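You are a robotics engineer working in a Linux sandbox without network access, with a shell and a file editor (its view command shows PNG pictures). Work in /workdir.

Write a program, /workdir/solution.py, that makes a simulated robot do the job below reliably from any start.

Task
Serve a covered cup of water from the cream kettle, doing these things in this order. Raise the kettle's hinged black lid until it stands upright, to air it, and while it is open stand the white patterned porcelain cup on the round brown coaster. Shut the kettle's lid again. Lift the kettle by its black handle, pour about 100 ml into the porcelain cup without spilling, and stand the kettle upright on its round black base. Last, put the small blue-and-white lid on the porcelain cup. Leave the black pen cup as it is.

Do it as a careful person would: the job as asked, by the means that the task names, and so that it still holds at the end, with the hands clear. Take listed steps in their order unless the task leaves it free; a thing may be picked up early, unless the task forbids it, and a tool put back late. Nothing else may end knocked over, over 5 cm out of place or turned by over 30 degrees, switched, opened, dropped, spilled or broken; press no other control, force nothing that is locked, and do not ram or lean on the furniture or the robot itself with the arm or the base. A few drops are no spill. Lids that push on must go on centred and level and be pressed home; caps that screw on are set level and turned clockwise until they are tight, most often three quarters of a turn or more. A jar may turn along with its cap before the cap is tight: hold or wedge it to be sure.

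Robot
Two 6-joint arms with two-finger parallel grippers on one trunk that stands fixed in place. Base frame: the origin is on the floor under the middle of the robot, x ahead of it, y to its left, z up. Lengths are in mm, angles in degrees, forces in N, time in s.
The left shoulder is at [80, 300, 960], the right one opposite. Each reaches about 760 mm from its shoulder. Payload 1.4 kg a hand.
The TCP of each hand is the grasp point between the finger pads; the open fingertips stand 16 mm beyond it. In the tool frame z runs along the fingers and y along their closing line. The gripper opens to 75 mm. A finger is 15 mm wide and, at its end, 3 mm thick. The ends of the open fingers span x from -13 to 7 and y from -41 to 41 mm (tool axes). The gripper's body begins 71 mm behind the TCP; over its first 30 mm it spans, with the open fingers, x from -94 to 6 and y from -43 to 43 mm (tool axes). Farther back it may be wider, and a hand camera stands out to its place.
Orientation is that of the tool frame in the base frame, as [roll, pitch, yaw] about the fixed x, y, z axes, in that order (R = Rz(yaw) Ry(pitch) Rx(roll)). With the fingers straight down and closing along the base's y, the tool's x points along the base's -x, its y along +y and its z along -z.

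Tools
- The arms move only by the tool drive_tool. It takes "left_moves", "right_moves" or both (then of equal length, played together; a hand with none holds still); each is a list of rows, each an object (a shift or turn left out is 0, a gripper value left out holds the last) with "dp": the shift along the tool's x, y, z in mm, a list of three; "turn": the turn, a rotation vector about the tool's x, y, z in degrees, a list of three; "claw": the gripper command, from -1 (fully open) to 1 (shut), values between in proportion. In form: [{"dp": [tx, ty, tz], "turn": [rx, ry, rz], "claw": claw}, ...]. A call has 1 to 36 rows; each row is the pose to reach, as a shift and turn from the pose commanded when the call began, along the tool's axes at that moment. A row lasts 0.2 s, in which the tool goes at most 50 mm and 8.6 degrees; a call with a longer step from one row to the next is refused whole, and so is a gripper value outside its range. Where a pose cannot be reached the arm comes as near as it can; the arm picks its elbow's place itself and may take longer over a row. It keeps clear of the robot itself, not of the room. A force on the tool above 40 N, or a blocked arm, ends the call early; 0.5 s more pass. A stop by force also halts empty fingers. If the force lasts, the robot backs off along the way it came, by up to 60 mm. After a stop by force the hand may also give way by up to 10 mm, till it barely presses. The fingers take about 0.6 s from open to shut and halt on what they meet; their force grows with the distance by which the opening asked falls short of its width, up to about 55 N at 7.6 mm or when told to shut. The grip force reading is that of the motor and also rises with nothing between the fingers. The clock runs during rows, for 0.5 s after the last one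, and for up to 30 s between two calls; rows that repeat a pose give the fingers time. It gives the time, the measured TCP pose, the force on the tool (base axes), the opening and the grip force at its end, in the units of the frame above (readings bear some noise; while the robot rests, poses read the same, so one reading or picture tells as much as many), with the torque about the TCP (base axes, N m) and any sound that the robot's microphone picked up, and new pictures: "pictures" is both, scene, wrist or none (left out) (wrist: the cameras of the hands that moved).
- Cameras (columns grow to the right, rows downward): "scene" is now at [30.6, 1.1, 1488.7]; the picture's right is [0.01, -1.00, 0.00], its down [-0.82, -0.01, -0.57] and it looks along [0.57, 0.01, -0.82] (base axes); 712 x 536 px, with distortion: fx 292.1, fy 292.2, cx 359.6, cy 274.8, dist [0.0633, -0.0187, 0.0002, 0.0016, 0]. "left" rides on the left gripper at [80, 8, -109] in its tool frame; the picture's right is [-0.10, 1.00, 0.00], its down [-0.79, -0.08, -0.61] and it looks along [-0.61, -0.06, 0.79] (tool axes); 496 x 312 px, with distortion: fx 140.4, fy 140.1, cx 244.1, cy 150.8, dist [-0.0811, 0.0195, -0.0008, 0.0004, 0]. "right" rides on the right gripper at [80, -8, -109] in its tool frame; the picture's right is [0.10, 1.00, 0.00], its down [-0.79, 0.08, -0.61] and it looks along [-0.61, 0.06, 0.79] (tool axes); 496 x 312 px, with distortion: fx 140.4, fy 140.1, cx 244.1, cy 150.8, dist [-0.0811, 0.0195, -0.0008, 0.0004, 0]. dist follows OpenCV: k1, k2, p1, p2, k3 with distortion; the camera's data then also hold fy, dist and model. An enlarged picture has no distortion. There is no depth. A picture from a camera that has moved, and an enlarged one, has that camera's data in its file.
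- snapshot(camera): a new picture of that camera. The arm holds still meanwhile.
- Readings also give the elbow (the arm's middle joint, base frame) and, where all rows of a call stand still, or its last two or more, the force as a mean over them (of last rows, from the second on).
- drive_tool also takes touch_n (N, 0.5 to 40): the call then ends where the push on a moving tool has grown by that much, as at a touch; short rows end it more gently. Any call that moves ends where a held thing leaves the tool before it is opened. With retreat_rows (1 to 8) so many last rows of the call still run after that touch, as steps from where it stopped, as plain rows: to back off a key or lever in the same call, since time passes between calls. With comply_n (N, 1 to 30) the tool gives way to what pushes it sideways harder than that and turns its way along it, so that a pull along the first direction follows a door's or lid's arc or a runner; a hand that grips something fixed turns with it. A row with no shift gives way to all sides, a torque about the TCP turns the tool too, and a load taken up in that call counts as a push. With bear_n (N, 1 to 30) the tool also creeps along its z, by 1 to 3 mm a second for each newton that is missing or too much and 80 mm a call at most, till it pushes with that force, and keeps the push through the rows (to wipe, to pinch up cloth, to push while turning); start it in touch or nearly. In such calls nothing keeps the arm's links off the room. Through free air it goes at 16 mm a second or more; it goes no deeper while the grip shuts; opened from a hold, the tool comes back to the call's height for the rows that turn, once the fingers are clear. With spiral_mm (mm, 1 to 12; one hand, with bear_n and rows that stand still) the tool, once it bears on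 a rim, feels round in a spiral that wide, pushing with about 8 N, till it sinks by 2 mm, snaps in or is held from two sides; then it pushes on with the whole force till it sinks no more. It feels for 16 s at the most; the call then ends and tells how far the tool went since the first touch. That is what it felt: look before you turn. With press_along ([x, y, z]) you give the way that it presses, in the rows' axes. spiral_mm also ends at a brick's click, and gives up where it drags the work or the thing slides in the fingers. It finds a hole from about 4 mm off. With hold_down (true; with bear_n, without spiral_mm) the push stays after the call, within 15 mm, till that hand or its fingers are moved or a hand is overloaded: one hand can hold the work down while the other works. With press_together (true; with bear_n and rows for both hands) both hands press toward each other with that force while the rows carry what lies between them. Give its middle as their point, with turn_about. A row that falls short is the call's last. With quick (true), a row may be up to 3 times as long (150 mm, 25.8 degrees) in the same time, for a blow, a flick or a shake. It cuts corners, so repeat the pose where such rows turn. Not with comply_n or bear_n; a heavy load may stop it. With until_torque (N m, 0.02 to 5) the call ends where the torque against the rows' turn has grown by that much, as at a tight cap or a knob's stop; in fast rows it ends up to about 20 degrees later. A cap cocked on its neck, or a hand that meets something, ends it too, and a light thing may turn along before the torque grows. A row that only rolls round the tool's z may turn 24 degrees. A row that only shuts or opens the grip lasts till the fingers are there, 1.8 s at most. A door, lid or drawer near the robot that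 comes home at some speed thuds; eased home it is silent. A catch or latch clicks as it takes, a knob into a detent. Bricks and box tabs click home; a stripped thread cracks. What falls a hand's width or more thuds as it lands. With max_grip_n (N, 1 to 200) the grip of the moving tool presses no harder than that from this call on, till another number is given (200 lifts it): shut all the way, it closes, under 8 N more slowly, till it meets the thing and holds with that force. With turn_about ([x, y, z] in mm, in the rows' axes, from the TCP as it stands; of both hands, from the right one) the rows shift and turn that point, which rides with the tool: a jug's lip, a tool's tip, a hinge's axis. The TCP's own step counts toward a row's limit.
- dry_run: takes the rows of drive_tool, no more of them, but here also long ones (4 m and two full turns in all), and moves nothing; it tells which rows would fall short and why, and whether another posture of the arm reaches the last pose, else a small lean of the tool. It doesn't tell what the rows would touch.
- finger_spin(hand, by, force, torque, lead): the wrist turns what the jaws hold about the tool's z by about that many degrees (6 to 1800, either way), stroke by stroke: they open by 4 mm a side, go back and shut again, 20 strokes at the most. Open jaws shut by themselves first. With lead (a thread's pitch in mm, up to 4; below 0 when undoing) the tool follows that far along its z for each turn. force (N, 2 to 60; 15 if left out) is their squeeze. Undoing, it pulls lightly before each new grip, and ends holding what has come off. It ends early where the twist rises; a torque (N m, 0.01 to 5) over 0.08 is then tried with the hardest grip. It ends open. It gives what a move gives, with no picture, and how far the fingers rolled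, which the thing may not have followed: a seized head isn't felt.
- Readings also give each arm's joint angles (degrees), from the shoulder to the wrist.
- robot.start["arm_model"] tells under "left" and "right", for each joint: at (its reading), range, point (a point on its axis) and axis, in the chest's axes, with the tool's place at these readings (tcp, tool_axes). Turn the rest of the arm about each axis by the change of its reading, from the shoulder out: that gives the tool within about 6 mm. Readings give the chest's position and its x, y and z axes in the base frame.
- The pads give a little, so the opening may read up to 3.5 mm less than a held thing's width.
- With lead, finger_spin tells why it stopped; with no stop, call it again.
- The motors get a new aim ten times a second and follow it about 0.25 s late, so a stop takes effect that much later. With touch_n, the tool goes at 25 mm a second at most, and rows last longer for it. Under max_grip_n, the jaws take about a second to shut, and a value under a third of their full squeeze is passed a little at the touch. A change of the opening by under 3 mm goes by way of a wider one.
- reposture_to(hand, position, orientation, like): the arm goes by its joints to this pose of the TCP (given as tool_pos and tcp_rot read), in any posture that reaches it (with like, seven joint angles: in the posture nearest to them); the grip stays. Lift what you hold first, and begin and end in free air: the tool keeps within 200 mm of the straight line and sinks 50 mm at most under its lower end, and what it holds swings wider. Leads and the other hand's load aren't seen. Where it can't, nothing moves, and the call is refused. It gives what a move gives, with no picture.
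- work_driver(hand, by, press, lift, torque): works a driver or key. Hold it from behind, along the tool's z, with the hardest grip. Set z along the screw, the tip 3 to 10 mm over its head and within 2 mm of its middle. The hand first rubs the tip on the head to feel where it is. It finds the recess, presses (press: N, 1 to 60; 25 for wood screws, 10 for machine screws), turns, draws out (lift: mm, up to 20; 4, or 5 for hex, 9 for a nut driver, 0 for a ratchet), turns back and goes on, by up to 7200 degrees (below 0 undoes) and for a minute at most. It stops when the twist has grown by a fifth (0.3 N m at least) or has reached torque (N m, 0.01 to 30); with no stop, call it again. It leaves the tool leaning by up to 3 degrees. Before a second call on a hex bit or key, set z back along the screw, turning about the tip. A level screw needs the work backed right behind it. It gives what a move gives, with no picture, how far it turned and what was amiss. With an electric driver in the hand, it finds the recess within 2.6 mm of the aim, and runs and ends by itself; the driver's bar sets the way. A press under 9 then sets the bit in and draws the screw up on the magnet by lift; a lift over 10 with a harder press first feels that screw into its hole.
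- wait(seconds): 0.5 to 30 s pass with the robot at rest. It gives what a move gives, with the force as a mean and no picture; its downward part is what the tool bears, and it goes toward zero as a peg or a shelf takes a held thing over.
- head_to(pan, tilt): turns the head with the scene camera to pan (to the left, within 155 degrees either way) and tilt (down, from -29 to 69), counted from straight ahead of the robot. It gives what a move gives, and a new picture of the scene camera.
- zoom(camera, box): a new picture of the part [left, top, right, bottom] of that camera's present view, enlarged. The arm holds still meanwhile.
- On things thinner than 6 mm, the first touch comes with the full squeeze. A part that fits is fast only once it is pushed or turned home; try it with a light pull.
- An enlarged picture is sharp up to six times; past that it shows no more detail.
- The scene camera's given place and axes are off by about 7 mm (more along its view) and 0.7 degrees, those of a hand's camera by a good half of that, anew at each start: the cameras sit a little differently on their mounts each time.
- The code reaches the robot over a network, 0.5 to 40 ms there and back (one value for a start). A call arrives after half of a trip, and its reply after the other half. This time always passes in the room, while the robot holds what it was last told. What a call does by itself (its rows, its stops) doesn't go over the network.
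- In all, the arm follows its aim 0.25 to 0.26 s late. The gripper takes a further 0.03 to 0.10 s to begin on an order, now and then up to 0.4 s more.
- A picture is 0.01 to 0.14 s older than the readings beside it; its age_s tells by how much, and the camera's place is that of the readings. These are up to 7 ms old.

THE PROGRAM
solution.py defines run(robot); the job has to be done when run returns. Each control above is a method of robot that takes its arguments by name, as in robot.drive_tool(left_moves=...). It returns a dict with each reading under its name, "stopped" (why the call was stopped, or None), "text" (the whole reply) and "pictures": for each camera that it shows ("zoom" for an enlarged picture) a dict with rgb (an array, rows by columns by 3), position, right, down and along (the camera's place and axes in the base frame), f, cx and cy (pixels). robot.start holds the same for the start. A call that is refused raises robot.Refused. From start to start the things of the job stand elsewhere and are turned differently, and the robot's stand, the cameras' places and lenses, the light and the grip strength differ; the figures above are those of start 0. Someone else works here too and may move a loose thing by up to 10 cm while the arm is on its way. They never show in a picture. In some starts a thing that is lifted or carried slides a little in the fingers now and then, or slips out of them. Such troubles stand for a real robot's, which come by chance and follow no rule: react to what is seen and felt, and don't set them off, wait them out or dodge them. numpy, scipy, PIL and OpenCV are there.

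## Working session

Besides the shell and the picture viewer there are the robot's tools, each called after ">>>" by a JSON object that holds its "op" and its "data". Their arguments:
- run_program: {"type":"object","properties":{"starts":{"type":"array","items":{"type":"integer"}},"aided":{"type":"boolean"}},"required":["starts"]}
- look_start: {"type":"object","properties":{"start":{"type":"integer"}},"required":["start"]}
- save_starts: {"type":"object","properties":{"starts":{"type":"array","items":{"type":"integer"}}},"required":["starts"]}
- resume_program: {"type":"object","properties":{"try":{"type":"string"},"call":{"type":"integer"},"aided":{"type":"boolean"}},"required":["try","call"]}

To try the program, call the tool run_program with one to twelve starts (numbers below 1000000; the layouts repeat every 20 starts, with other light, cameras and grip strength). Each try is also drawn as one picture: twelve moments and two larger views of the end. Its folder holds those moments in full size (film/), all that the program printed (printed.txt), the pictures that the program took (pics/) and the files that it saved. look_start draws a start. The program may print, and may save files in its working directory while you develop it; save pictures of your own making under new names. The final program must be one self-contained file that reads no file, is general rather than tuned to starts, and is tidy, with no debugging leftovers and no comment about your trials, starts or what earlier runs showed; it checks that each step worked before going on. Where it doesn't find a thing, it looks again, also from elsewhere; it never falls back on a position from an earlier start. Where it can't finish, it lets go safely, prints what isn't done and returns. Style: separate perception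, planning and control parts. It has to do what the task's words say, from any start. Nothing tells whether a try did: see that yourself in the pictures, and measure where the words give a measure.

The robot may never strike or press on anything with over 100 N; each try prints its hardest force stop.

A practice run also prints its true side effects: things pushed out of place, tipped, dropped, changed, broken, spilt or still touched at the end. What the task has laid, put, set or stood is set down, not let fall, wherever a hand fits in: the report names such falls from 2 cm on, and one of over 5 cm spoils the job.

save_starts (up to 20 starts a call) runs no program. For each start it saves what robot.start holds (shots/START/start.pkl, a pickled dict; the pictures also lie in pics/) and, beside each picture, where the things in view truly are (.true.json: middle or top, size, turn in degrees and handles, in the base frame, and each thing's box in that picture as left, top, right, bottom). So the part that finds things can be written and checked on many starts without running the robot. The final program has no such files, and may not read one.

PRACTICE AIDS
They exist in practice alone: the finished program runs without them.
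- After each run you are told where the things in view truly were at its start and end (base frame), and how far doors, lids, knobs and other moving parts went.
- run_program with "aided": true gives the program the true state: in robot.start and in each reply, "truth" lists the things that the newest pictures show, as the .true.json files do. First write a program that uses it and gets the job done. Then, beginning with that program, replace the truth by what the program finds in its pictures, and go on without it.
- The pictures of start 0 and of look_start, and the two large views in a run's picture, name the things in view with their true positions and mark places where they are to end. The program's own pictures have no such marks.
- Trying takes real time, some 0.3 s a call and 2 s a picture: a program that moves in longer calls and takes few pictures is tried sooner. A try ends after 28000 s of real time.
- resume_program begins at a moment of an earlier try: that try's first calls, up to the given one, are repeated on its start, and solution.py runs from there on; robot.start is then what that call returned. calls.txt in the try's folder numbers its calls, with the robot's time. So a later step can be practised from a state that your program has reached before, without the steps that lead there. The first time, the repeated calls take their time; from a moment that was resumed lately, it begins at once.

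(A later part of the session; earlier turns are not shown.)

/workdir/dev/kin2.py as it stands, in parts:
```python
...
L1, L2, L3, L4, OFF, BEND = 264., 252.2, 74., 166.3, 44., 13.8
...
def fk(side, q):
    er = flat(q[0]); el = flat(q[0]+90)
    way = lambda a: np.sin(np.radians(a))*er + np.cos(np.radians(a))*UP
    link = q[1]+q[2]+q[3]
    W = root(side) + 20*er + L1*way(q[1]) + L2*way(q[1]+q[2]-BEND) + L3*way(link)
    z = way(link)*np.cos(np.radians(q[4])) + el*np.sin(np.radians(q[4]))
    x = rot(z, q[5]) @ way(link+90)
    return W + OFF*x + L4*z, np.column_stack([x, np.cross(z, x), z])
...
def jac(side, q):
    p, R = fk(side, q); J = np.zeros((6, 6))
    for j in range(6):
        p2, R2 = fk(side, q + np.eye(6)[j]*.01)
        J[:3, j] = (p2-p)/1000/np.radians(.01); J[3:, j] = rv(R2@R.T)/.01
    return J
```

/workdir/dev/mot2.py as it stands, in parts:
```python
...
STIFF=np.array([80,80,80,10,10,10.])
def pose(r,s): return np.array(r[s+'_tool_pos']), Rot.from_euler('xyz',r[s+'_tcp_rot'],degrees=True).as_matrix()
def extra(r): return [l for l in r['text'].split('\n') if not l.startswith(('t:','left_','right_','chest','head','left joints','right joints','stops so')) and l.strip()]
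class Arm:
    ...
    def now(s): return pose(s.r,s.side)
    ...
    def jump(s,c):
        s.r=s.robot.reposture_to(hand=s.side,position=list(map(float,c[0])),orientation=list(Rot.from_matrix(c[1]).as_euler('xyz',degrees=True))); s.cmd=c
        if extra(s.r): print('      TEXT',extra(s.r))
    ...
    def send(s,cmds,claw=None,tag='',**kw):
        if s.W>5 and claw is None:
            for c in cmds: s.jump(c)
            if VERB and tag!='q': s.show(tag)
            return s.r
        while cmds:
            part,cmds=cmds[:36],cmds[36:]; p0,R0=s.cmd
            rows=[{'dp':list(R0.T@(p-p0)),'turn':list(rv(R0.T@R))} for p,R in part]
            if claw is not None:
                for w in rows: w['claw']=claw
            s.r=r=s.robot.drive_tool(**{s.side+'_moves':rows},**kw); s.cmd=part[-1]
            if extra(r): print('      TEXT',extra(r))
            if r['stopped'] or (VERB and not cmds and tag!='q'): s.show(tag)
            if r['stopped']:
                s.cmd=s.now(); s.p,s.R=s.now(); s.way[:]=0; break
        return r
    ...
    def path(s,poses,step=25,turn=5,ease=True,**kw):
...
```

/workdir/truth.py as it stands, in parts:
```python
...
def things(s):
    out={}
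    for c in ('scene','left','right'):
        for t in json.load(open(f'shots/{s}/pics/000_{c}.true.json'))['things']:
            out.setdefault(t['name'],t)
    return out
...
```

View /workdir/pics/m.png

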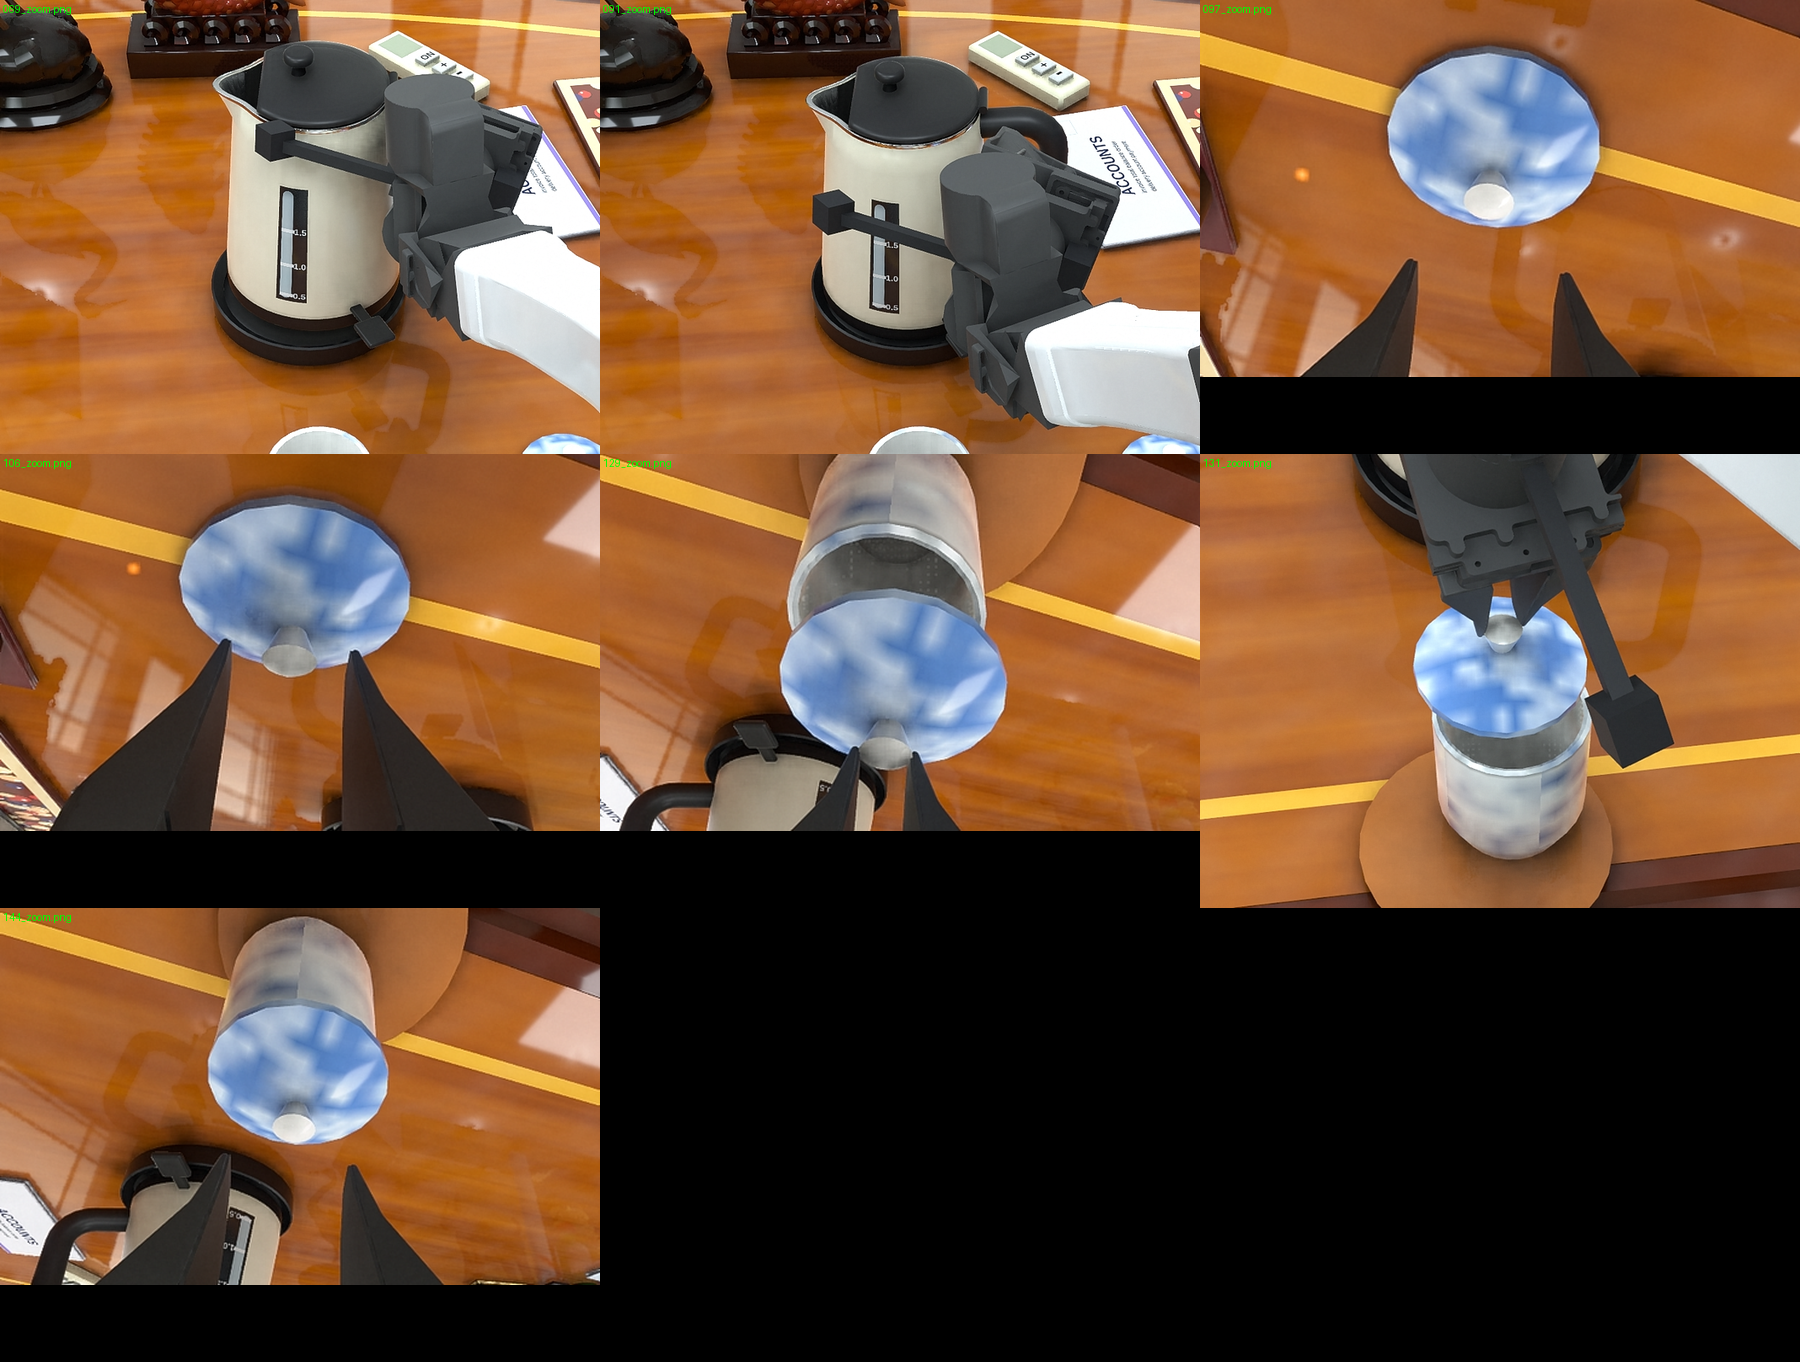

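```bash
cd /workdir
mkdir -p src && cat > src/a_geometry.py <<'E'
"""Serve a covered cup of water from the kettle.

The parts, in order: geometry, the known shapes, perception, planning, control, and the job itself.
Lengths are in mm, angles in degrees and forces in N, in the robot's base frame unless noted.
"""
from itertools import product
from typing import NamedTuple

import cv2
import numpy as np
from scipy.spatial.transform import Rotation


class Trouble(Exception):
    """A step did not go as planned."""


# ======================================================================================
# Geometry
# ======================================================================================

X, Y, UP = np.eye(3)
SIDES = ("left", "right")
norm = np.linalg.norm


def unit(v):
    return v / norm(v, axis=-1, keepdims=True)


def matrix(turn):
    return cv2.Rodrigues(np.radians(np.asarray(turn, float)))[0]


def turn_of(R):
    return Rotation.from_matrix(R).as_rotvec(degrees=True)


def rot(axis, angle):
    return matrix(axis * angle)


def sin(angle):
    return np.sin(np.radians(angle))


def cos(angle):
    return np.cos(np.radians(angle))


def flat(bearing):
    """Level unit vectors at these bearings."""
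    return np.stack([cos(bearing), sin(bearing), np.zeros(np.shape(bearing))], -1)


def bearing_of(v):
    return np.degrees(np.arctan2(v[1], v[0]))


def angle_between(a, b):
    return np.degrees(np.arccos(np.clip(a @ b, -1, 1)))


def apart(a, b):
    """Level distance between two points."""
    return norm((a - b)[..., :2], axis=-1)


class Pose(NamedTuple):
    p: np.ndarray
    R: np.ndarray = np.eye(3)

    def __matmul__(self, other):
        return Pose(self.at(other.p), self.R @ other.R)

    def at(self, points):
        return np.asarray(points, float) @ self.R.T + self.p

    def inverse(self):
        return Pose(-self.R.T @ self.p, self.R.T)

    def shifted(self, shift):
        return Pose(self.p + shift, self.R)

    def backed(self, distance):
        return self.shifted(-distance * self.R[:, 2])

    def turned(self, R, centre):
        return Pose(centre + R @ (self.p - centre), R @ self.R)

    def gap(self, other):
        """Distance and angle to another pose."""
        return norm(other.p - self.p), norm(turn_of(other.R @ self.R.T))

    def towards(self, other, part):
        turn = turn_of(other.R @ self.R.T)
        return Pose(self.p + part * (other.p - self.p), matrix(part * turn) @ self.R)

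    def upright(self):
        return Pose(self.p, rot(UP, bearing_of(self.R[:, 1]) - 90))


def subdivide(poses, step, turn):
    """The way through these poses, without the first, in steps of limited length and angle."""
    way = []
    for a, b in zip(poses, poses[1:]):
        distance, angle = a.gap(b)
        count = int(max(distance / step, angle / turn)) + 1
        way += [a.towards(b, (i + 1) / count) for i in range(count)]
    return way


def tool_axes(heading, pitch, roll=0.0):
    """Fingers along a heading and pitched down; with no roll they close level, camera below."""
    return rot(UP, heading) @ rot(Y, pitch + 90) @ rot(UP, roll)


class Chain:
    """Kinematics of one arm: azimuth, shoulder, elbow, wrist pitch, wrist yaw, roll."""

    UPPER, FORE, LINK, HAND, OFFSET, NECK, BEND = 264.0, 252.2, 74.0, 166.3, 44.0, 20.0, 13.8
    LOW = np.array([-148, -88, 2, -88, -88, -118.0])
    HIGH = np.array([148, 118, 175, 88, 88, 118.0])

    def __init__(self, side):
        self.sign = 1 if side == "left" else -1
        self.root = np.array([60.0, 300.0 * self.sign, 960.0])

    def solve(self, pose):
        """Joint angles for a tool pose, and the room (mm) that is left to the arm's limits."""
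        x, z = pose.R[:, 0], pose.R[:, 2]
        wrist = pose.p - self.OFFSET * x - self.HAND * z - self.root
        azimuth = bearing_of(wrist)
        out = flat(azimuth)
        link = np.degrees(np.arctan2(z @ out, z[2])) % 360
        a, b = wrist @ out - self.NECK - self.LINK * sin(link), wrist[2] - self.LINK * cos(link)
        span = np.hypot(a, b)
        fold = (span ** 2 - self.UPPER ** 2 - self.FORE ** 2) / (2 * self.UPPER * self.FORE)
        fold = np.degrees(np.arccos(np.clip(fold, -1, 1)))
        lean = np.arctan2(self.FORE * sin(fold), self.UPPER + self.FORE * cos(fold))
        shoulder, elbow = np.degrees(np.arctan2(a, b) - lean), fold + self.BEND
        plain = cos(link) * out - sin(link) * UP
        roll = np.degrees(np.arctan2(-pose.R[:, 1] @ plain, x @ plain))
        yaw = 90 - angle_between(z, flat(azimuth + 90))
        q = np.array([azimuth, shoulder, elbow, link - shoulder - elbow, yaw, roll])
        return q, min(self.UPPER + self.FORE - span, 2 * (q - self.LOW).min(), 2 * (self.HIGH - q).min())

    def joints(self, pose):
        return self.solve(pose)[0]

    def room(self, pose):
        return self.solve(pose)[1]

    def skeleton(self, q):
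        """Shoulder, elbow, wrist pitch joint and wrist yaw joint."""
        out = flat(q[0])
        slopes = np.array([90, q[1], q[1] + q[2] - self.BEND, q[1:4].sum()])[:, None]
        lengths = np.array([self.NECK, self.UPPER, self.FORE, self.LINK])[:, None]
        return self.root + np.cumsum(lengths * (sin(slopes) * out + cos(slopes) * UP), axis=0)

    def pose(self, q):
        R = rot(UP, q[0]) @ rot(Y, q[1:4].sum()) @ rot(X, -q[4]) @ rot(UP, q[5])
        return Pose(self.skeleton(q)[-1] + R @ [self.OFFSET, 0, self.HAND], R)

    def torques(self, q, weight, centre):
        """Joint torques (N m) that hold a weight whose centre is given in the tool frame."""
        shoulder, elbow, pitch, yaw = self.skeleton(q)
        pose, across = self.pose(q), flat(q[0] + 90)
        axes = np.array([UP, across, across, across, -rot(across, q[1:4].sum()) @ flat(q[0]), pose.R[:, 2]])
        levers = pose.at(centre) - np.array([self.root, shoulder, elbow, pitch, yaw, yaw])
        return weight * np.cross(axes, levers)[:, 2] / 1000


CHAINS = {side: Chain(side) for side in SIDES}


E
cat > /tmp/t.py <<'E'
exec(open('src/a_geometry.py').read())
import importlib.util,sys
sys.path.insert(0,'dev'); import kin2
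c=CHAINS['right']; rng=np.random.default_rng(0)
for i in range(4):
    q=np.array([20,30,70,0,0,0.])+rng.uniform(-40,40,6)
    P=c.pose(q); p,R=kin2.fk('right',q)
    com=np.array([30,50,10.]); F=11*UP
    print(abs(P.p-p).max(),abs(P.R-R).max(),abs(c.joints(P)-q).max(), abs(c.torques(q,11,com)-kin2.jac('right',q).T@np.r_[F,np.cross(R@com/1000,F)]).max(), abs(tool_axes(*q[:3])-kin2.tool_axes(*q[:3])).max())
import time; t=time.time(); [c.solve(P) for i in range(1000)]; print(time.time()-t)
E
python3 /tmp/t.py; nproc; free -g | head -2
```

```text
7.105427357601002e-14 2.220446049250313e-16 1.4210854715202004e-14 0.0006565108603839853 3.3306690738754696e-16
5.684341886080802e-14 2.7755575615628914e-16 4.263256414560601e-14 0.0002962464712585877 5.551115123125783e-16
2.2737367544323206e-13 1.6653345369377348e-16 8.526512829121202e-14 0.0004301044935157705 1.249000902703301e-16
5.684341886080802e-14 1.1102230246251565e-16 1.7763568394002505e-13 0.0005942013344109043 1.1102230246251565e-16
0.045668601989746094
2
               total        used        free      shared  buff/cache   available
Mem:               3           0           3           0           0           3
```

```bash
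cd /workdir && cat > src/b_shapes.py <<'E'
# ======================================================================================
# The known shapes. A thing's frame has its origin at the middle of its foot; the
# kettle's x axis points to its spout.
# ======================================================================================

DESK = 780.0
CUP_RADIUS, CUP_BORE, CUP_HEIGHT = 37.7, 34.0, 85.0
CUP_LID_RADIUS, CUP_LID_HEIGHT = 39.8, 32.0
COASTER_RADIUS, COASTER_HEIGHT = 63.5, 8.0
BASE_RADIUS, BASE_HEIGHT, BASE_FLOOR = 90.4, 22.0, 16.5
PEN_CUP_RADIUS, PEN_CUP_HEIGHT = 36.0, 106.0
KETTLE_RADIUS = 78.0
LIP = np.array([77.0, 0.0, 194.0])
HINGE = np.array([-62.0, 0.0, 199.0])
KNOB = np.array([13.0, 0.0, 222.0])
TOP_BAR = np.array([-75.0, 0.0, 172.0])
LID_OPEN = 82.0

# Upright cylinders (x, y, radius, height) that enclose each standing thing.
POSTS = {
    "kettle": [(0, 0, 80, 110), (0, 0, 72, 210), (13, 0, 15, 228), (66, 0, 14, 196),
               (-92, 0, 14, 184), (-122, 0, 16, 180), (-50, 88, 20, 30)],
    "cup": [(0, 0, 39, CUP_HEIGHT)],
    "cup lid": [(0, 0, 40, 18), (0, 0, 10, CUP_LID_HEIGHT)],
    "coaster": [(0, 0, COASTER_RADIUS, COASTER_HEIGHT)],
    "base": [(0, 0, BASE_RADIUS, BASE_HEIGHT)],
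    "pen cup": [(0, 0, 38, PEN_CUP_HEIGHT)],
}
OPEN_LID_POSTS = [(-62, 0, 40, 300), (-52, 45, 20, 300), (-52, -45, 20, 300)]


def ring(radius, height, count):
    return flat(np.arange(count) * 360 / count) * radius + height * UP


def balls(points, radius):
    return np.column_stack([points, np.broadcast_to(radius, len(points))])


def placed(pose, shape):
    return balls(pose.at(shape[:, :3]), shape[:, 3])


# Balls (x, y, z, radius) that fill whatever moves.
BALLS = {
    "kettle": np.vstack([[(0, 0, 78, 74), (0, 0, 138, 67), (62, 0, 184, 14), (13, 0, 220, 13),
                          (-55, 92, 24, 16), (-120, 0, 60, 20), (-122, 0, 110, 18), (-115, 0, 160, 22)],
                         balls(ring(64, 14, 12), 14), balls(ring(48, 190, 10), 14)]),
    "cup": np.vstack([[(0, 0, 46, 38)], balls(ring(20, 8, 6), 8), balls(ring(30, 77, 8), 8)]),
    "cup lid": balls(ring(32, 8, 8), 8),
}
FINGERS = np.array([(x, sign * y, z, r) for sign in (1, -1)
                    for x, y, z, r in ((0, 22, 8, 8), (-12, 24, -16, 18), (-32, 26, -48, 28))])
PALM = np.array([(-64, 28, -86, 34), (-64, -28, -86, 34), (-22, 28, -86, 32), (-22, -28, -86, 32),
                 (-44, 0, -122, 38), (-44, 0, -166, 42), (-88, 0, -166, 36)], float)


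def hand_balls(side):
    """The gripper's body and the camera on its stalk."""
    stalk = np.array([(x, CHAINS[side].sign * 8, -109, 8) for x in (10, 28, 46, 62)])
    return np.vstack([PALM, stalk, (80, CHAINS[side].sign * 8, -109, 19)])


def arm_balls(side, pose):
    """The whole arm but for its fingers."""
    chain = CHAINS[side]
    shoulder, elbow, pitch, yaw = chain.skeleton(chain.joints(pose))
    parts = np.linspace(0.15, 0.85, 6)[:, None]
    return np.vstack([placed(pose, hand_balls(side)),
                      balls([shoulder, elbow, pitch, (pitch + yaw) / 2], [55, 62, 42, 40]),
                      balls(shoulder + parts * (elbow - shoulder), 40),
                      balls(elbow + parts * (pitch - elbow), np.linspace(48, 32, 6))])


def lid_pose(kettle, angle):
    """The kettle's frame, carried along with its lid when that is raised."""
    return kettle @ Pose(np.zeros(3)).turned(rot(Y, -angle), HINGE)


E
cat > src/d_planning.py <<'E'
# ======================================================================================
# Planning
# ======================================================================================

PARKED = {side: Pose(np.array([240.0, 390.0 * chain.sign, 1030.0]), tool_axes(20 * chain.sign, 70))
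          for side, chain in CHAINS.items()}
TRUNK = (0, 0, 130, 2000)


class Room:
    """What one arm has to keep clear of."""

    def __init__(self, scene, side, target=None, held=None):
        self.side, self.chain = side, CHAINS[side]
        other = PARKED[SIDES[1 - SIDES.index(side)]].p
        posts = [(TRUNK, None), ((other[0] - 20, other[1], 100, 2000), None)]
        for name, pose in scene.things.items():
            raised = OPEN_LID_POSTS if name == "kettle" and scene.lid_angle > 10 else []
            for x, y, radius, height in POSTS[name] + raised if name != held else []:
                centre = pose.at([x, y, height])
                posts.append(((centre[0], centre[1], radius, centre[2]), name))
        self.posts = np.array([post for post, _ in posts], float)
        self.others = self.posts[[name is None or name != target for _, name in posts]]

    @staticmethod
    def gap(shape, posts):
        across = apart(shape[:, None], posts[None]) - posts[:, 2]
        above = shape[:, 2:3] - posts[:, 3]
        gaps = np.where((across > 0) & (above > 0), np.hypot(across, above), np.maximum(across, above))
        return (gaps - shape[:, 3:]).min()

    def margin(self, hand, load=None):
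        """The least room (mm) to the arm's limits and to the things around; load is in the tool frame."""
        reach = self.chain.room(hand)
        if reach < 0:
            return reach - 100
        body = arm_balls(self.side, hand)
        tips = placed(hand, FINGERS if load is None else np.vstack([FINGERS, load]))
        return min(reach + 12, (body[:, 2] - body[:, 3]).min() - DESK,
                   self.gap(body[body[:, 0] > 170], self.posts), self.gap(tips, self.others))

    def least(self, hands, load=None):
        least = np.inf
        for hand in hands:
            least = min(least, self.margin(hand, load))
            if least < 0:
                break
        return least


def best(options, what):
    """The best of (margin, cost, plan): room counts up to 30 mm, and the cost is taken off."""
    options = [(min(margin, 30) - cost, plan) for margin, cost, plan in options if margin > 3]
    if not options:
        raise Trouble(f"there is no way to {what}")
    return max(options, key=lambda option: option[0])[1]


def free_way(room, start, end):
    """A way for the empty hand, even in the joints, with a high stop if need be."""
    def through(stops):
        way = []
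        for a, b in zip(stops, stops[1:]):
            qa, qb = room.chain.joints(a), room.chain.joints(b)
            count = int(max(a.gap(b)[0] / 30, abs(qb - qa).max() / 5)) + 1
            way += [room.chain.pose(qa + (qb - qa) * (i + 1) / count) for i in range(count)]
        return way

    def raised(pose, rise, pull):
        return pose.shifted(rise * UP - pull * flat(bearing_of(pose.p - room.chain.root)))

    wanted = min(30, room.margin(start), room.margin(end)) - 3
    found = []
    for rise, pull in sorted(product((0, 60, 130, 200), (0, 70, 140)), key=sum):
        high = [raised(start, rise, pull), raised(end, rise, pull)]
        for stops in [high[:1], high[1:], high] if rise + pull else [[]]:
            if all(room.chain.room(stop) > 0 for stop in stops):
                way = through([start] + stops + [end])
                found.append((room.least(way), way))
                if found[-1][0] >= wanted:
                    return way
    return max(found, key=lambda option: option[0])[1]


def carry_way(room, name, start, end, hand_for, heights):
    """Poses of a held thing from start to end: upright, as low as may be, and round what is in the way."""
    load = placed(hand_for(start).inverse() @ start, BALLS[name])
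    across = flat(bearing_of(end.p - start.p) + 90)
    options = []
    for height, swerve in product(heights, (0, 50, -50, 100, -100, 160, -160, 230, -230)):
        a, b = (pose.shifted(max(0, DESK + height - pose.p[2]) * UP) for pose in (start, end))
        middle = [a.towards(b, part).shifted(swerve * across) for part in (0.25, 0.75)]
        stops = [start, a] + middle + [b, end]
        margin = room.least(map(hand_for, subdivide(stops[1:-1], 30, 10)), load)
        options.append((margin, height / 8 + abs(swerve) / 40, stops))
    return best(options, f"carry the {name}")


class Grasp(NamedTuple):
    side: str
    grip: Pose  # the hand in the thing's frame
    approach: np.ndarray  # from there to where the hand waits, in the hand's frame
    target: str

    def at(self, thing):
        return thing @ self.grip

    def before(self, thing):
        return self.at(thing) @ Pose(self.approach)


def plan_knob(scene):
    """Take the knob of the kettle's lid from the side, so that the hand mostly rolls with the lid."""
    kettle, options = scene.things["kettle"], []
    for side, hand, slant, pitch in product(SIDES, (1, -1), range(-30, 31, 10), (5, 15)):
        room = Room(scene._replace(lid_angle=0), side, "kettle")
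        grip = Pose(KNOB + (pitch / 5 - 3) * UP, tool_axes(-hand * (90 - slant), pitch))
        grasp = Grasp(side, grip, -65 * UP, "kettle")
        lids = [lid_pose(kettle, angle) for angle in (0, 30, 60, LID_OPEN + 3)]
        margin = room.least([grasp.at(lid) for lid in lids] + [grasp.before(lid) for lid in lids[::3]])
        options.append((margin, abs(slant) / 5 + pitch / 5 + strain(side, grasp.at(kettle)), grasp))
    return best(options, "reach the kettle's lid")


def strain(side, hand):
    """A mild cost for a bent wrist and a long reach."""
    chain = CHAINS[side]
    return abs(chain.joints(hand)[4]) / 20 + apart(hand.p, chain.root) / 200


def plan_transfer(scene, name, goal, grips, approach):
    """A grasp on a round thing and its pose at the goal, which may be turned about the upright."""
    thing, options = Pose(scene.things[name].p), []
    for side in SIDES:
        pick, place = Room(scene, side, name), Room(scene, side, scene.under(goal, name), name)
        root = CHAINS[side].root
        for grip, cost in grips:
            def choose(room, point):
                choices = []
                for turn in range(-45, 46, 15):
                    R = rot(UP, bearing_of(point - root) + turn)
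                    hand = Pose(point, R) @ grip
                    margin = room.least([hand, hand @ Pose(approach(grip)), hand.shifted(45 * UP)])
                    choices.append((min(margin, 30) - abs(turn) / 10, margin, R))
                return max(choices, key=lambda choice: choice[0])
            first, last = choose(pick, thing.p), choose(place, goal)
            grasp = Grasp(side, Pose(np.zeros(3), first[2]) @ grip, approach(grip), name)
            margin = min(first[1], last[1])
            cost += min(margin, 30) - min(first[0], last[0]) + strain(side, grasp.at(thing))
            options.append((margin, cost, (grasp, Pose(goal, last[2] @ first[2].T))))
    return best(options, f"move the {name}")


def plan_cup(scene):
    """Pinch the cup's wall at its rim, since the cup is wider than the gripper opens."""
    grips = []
    for pitch, hand in product((25, 30, 35, 42, 50, 60), (1, -1)):
        depth = min(6, pitch / 2 - 12)
        point = np.array([0, hand * (CUP_RADIUS + CUP_BORE) / 2, CUP_HEIGHT - depth])
        grips.append((Pose(point, tool_axes(0, pitch)), (60 - pitch) / 3))
    goal = scene.things["coaster"].p + COASTER_HEIGHT * UP
    return plan_transfer(scene, "cup", goal, grips, lambda grip: 35 * grip.R[2] - 35 * UP)


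def plan_cup_lid(scene):
    """Take the cup's lid by its knob with the fingertips."""
    grips = []
    for pitch in (35, 45, 55, 68):
        R = tool_axes(0, pitch)
        grips.append((Pose((CUP_LID_HEIGHT - 2) * UP - R @ [-1, 0, 9], R), (68 - pitch) / 4))
    goal = scene.things["cup"].p + CUP_HEIGHT * UP
    return plan_transfer(scene, "cup lid", goal, grips, lambda grip: 15 * grip.R[2] - 30 * UP)


def pouring(cup, bearing, tilt):
    """The kettle's pose at a tilt: the lip nears the cup as the foot swings up behind."""
    R = rot(UP, bearing) @ rot(Y, tilt)
    lip = cup.p - np.interp(tilt, (0, 30, 60, 72), (75, 62, 26, 16)) * flat(bearing)
    lip[2] = max(cup.p[2] + CUP_HEIGHT + 26, DESK + 52 + LIP[2] * cos(tilt))
    return Pose(lip - R @ LIP, R)


def hidden(eye, points, shape):
    """Which of the points these balls hide from the eye."""
    sight = eye - points
    offset = shape[None, :, :3] - points[:, None]
    part = np.clip(np.einsum("pbk,pk->pb", offset, sight) / (sight ** 2).sum(1)[:, None], 0, 1)
    return (norm(offset - part[..., None] * sight[:, None], axis=2) < shape[:, 3]).any(1)


def view_into_cup(scene, side, hand, kettle):
    """How much of the cup's far wall the head sees past the arm and the kettle, from 0 to 1."""
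    cup = scene.things["cup"].p
    wall = cup + CUP_BORE * flat(bearing_of(cup - scene.eye) + np.arange(-50, 51, 10)) + 45 * UP
    shape = np.vstack([arm_balls(side, hand) + (0, 0, 0, 8), placed(hand, FINGERS), placed(kettle, BALLS["kettle"])])
    return 1 - hidden(scene.eye, wall, shape).mean()


def pour_options(scene, side, hand_for):
    room, cup = Room(scene, side, "cup", "kettle"), scene.things["cup"]
    for bearing in range(-180, 180, 10):
        poses = [pouring(cup, bearing, tilt) for tilt in (84, 0, 30, 60, 94)]
        hands = [hand_for(pose) for pose in poses]
        margin = room.least(hands, placed(hands[0].inverse() @ poses[0], BALLS["kettle"]))
        if margin > 0:
            blind = max(0, 0.7 - view_into_cup(scene, side, hands[0], poses[0]))
            yield margin, 25 * blind + 2 * strain(side, hands[0]), bearing


def stand_options(scene, side, hand_for, spot):
    room = Room(scene, side, scene.under(spot, "kettle"), "kettle")
    for bearing in range(-180, 180, 10):
        kettle = Pose(spot, rot(UP, bearing))
        hand = hand_for(kettle)
        margin = min(room.least([hand, hand.shifted(45 * UP)], placed(hand.inverse() @ kettle, BALLS["kettle"])),
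                     room.margin(hand.backed(70)))
        yield margin, strain(side, hand) - min(room.chain.room(hand), 70) / 10, kettle


def plan_look(scene, side, hand_for, kettle):
    """The nearest pose of the tipped-back kettle that lets the head see into the cup."""
    room, options = Room(scene, side, None, "kettle"), []
    load = placed(hand_for(kettle).inverse() @ kettle, BALLS["kettle"])
    for distance, bearing in product((30, 60, 90, 120, 160, 200), range(0, 360, 30)):
        pose = kettle.shifted(distance * flat(bearing) + 15 * UP)
        if view_into_cup(scene, side, hand_for(pose), pose) > 0.8:
            margin = room.least([hand_for(kettle.towards(pose, part)) for part in (0.5, 1)], load)
            options.append((margin, distance / 10, pose))
    return best(options, "look into the cup")


def plan_handle(scene, pour):
    """Take the handle's top bar from the side, one finger under it, so that nothing hangs on friction."""
    kettle, options = scene.things["kettle"], []
    seat = scene.things["base"].p + BASE_FLOOR * UP
    for side, hand, slant in product(SIDES, (1, -1), (2, 12)):
        grip = Pose(TOP_BAR, tool_axes(-hand * (90 - slant), 0, hand * 90)).backed(-7 + slant / 4)
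        grasp = Grasp(side, grip, -70 * UP, "kettle")
        margin = Room(scene, side, "kettle").least([grasp.at(kettle), grasp.before(kettle)])
        if margin < 0:
            continue
        cost = slant / 2 + strain(side, grasp.at(kettle))
        later = [stand_options(scene, side, grasp.at, seat)] + [pour_options(scene, side, grasp.at)] * pour
        for choices in later:
            room, price, _ = max(choices, key=lambda c: min(c[0], 30) - c[1], default=(-1, 0, None))
            margin, cost = min(margin, room), cost + price
        options.append((margin, cost, grasp))
    return best(options, "handle the kettle")


E
cat > src/e_control.py <<'E'
# ======================================================================================
# Control
# ======================================================================================

class Link:
    """The robot's calls, with the latest readings kept."""

    def __init__(self, robot):
        self.robot, self.reading = robot, robot.start

    def call(self, name, **arguments):
        try:
            reply = getattr(self.robot, name)(**arguments)
        except self.robot.Refused as refusal:
            raise Trouble(f"{name} was refused: {refusal}") from None
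        if "left_tool_pos" in reply:
            self.reading = reply
        return reply

    def hand(self, side):
        angles = self.reading[side + "_tcp_rot"]
        return Pose(np.array(self.reading[side + "_tool_pos"], float),
                    Rotation.from_euler("xyz", angles, degrees=True).as_matrix())

    def width(self, side):
        return self.reading[side + "_width"]


class Arm:
    """One arm. Its joints are springs with friction, so each command leads its goal by both."""

    STIFFNESS = np.radians([80, 80, 80, 10, 10, 10])  # N m per degree
    FRICTION = np.array([0.25, 0.7, 0.65, 0.5, 0.3, 0.35])  # degrees of lead that start a joint
    HEAVY = 5.0

    def __init__(self, link, side):
        self.link, self.side, self.chain = link, side, CHAINS[side]
        self.goal = self.sent = self.pose
        self.sense, self.trim = np.zeros(6), np.zeros(6)
        self.weight, self.centre = 0.0, np.zeros(3)

    @property
    def pose(self):
        return self.link.hand(self.side)

    @property
    def width(self):
        return self.link.width(self.side)

    def sag(self, q):
        return self.chain.torques(q, self.weight, self.centre) / self.STIFFNESS

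    def friction(self, q):
        return self.FRICTION + 0.05 * abs(self.sag(q))

    def lead(self, q):
        return self.sag(q) + self.sense * self.friction(q)

    def aim(self, goal):
        """The command that takes the hand on to this goal."""
        q, room = self.chain.solve(goal)
        if room < -1:
            raise Trouble(f"the {self.side} arm does not reach")
        self.sense = np.clip(self.sense + 4 * (q - self.chain.joints(self.goal)) / self.FRICTION, -1, 1)
        self.goal = goal
        return self.command(q + self.lead(q) + self.trim)

    def command(self, q):
        low = np.maximum(self.chain.LOW + 0.3, [-999, -999, self.chain.BEND + 4, -999, -999, -999])
        return self.chain.pose(np.clip(q, low, self.chain.HIGH - 0.3))

    def jump(self, command):
        """Go by the joints. Unlike rows, this allows for the sag under a heavy load."""
        reply = self.link.call("reposture_to", hand=self.side, position=command.p.tolist(),
                               orientation=Rotation.from_matrix(command.R).as_euler("xyz", degrees=True).tolist())
        self.sent = command
        self.check(reply)

    def rows(self, commands, claw=None, **options):
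        commands = subdivide([self.sent] + commands, 45, 8)
        for first in range(0, len(commands), 36):
            part = [self.sent.inverse() @ command for command in commands[first:first + 36]]
            moves = [{"dp": row.p.tolist(), "turn": turn_of(row.R).tolist()} for row in part]
            if claw is not None:
                moves = [dict(move, claw=claw) for move in moves]
            reply = self.link.call("drive_tool", **{self.side + "_moves": moves}, **options)
            self.sent = self.sent @ part[-1]
            self.check(reply)

    def check(self, reply):
        if reply["stopped"] or "out of reach" in reply["text"]:
            self.goal = self.sent = self.pose
            self.sense, self.trim = np.zeros(6), np.zeros(6)
            raise Trouble(reply["stopped"] or f"the {self.side} arm fell short")

    def send(self, commands):
        if self.weight < self.HEAVY:
            self.rows(commands)
        else:
            for command in commands:
                self.jump(command)

    def follow(self, way):
        """Along these poses, easing out at the end."""
        before = ([self.goal] + way)[-2]
        way = way[:-1] + [before.towards(way[-1], part) for part in (0.55, 0.85, 1)]
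        self.send([self.aim(pose) for pose in way])

    def move(self, *stops, step=20, turn=5):
        self.follow(subdivide([self.goal, *stops], step, turn))

    def step(self, goal, learn=True):
        """One short step under load, learning from the joints that slid what the load model misses."""
        before = self.chain.joints(self.pose)
        self.jump(self.aim(goal))
        q = self.chain.joints(self.pose)
        sliding = (q - before) * self.sense > 0.12
        missed = self.chain.joints(self.sent) - q - self.lead(q) - self.trim
        self.trim = self.trim + 0.3 * learn * sliding * missed

    def settle(self, distance=1.5, angle=0.6, tries=6):
        """Nudge the joints till the hand reads what it should."""
        goal, last = self.chain.joints(self.goal), None
        for _ in range(tries):
            off, turned = self.pose.gap(self.goal)
            if off < distance and turned < angle:
                break
            q, sent = self.chain.joints(self.pose), self.chain.joints(self.sent)
            push = np.sign(goal - q) * (abs(goal - q) > 0.06)
            stuck = 0 if last is None else abs(q - last) < 0.03
            sense = np.where(push != 0, push, self.sense)
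            nudge = abs(push) * (goal - q) + (0.7 * (sense - self.sense) + 0.4 * stuck * push) * self.friction(goal)
            self.sense, last = sense, q
            self.send([self.command(sent + part * nudge) for part in (0.5, 1)])
        if self.weight:
            q = self.chain.joints(self.pose)
            self.trim = self.chain.joints(self.sent) - q - self.lead(q)

    def reach(self, *stops, **options):
        self.move(*stops, **options)
        self.settle()

    def bear(self, weight, centre=None, sink=0.0):
        """Take up a load, or hand it back to its support, without moving it."""
        self.centre = self.centre if centre is None else centre
        start, trim, goal = self.weight, self.trim, self.goal
        count = int(abs(weight - start) / 3) + 1
        for part in np.arange(1, count + 1) / count:
            self.weight, self.trim = start + part * (weight - start), (1 - part) * trim
            self.jump(self.aim(goal.shifted(-part * sink * UP)))

    def relax(self):
        """Rest where the hand is now."""
        self.goal, self.weight = self.pose, 0.0
        self.sense, self.trim = np.zeros(6), np.zeros(6)
        self.jump(self.goal)

    def open(self, width):
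        self.rows([self.sent] * 2, claw=1 - 2 * width / 75)

    def shut(self, force):
        self.rows([self.sent] * 2, claw=1.0, max_grip_n=force)


E
```

```text
(no output)
```

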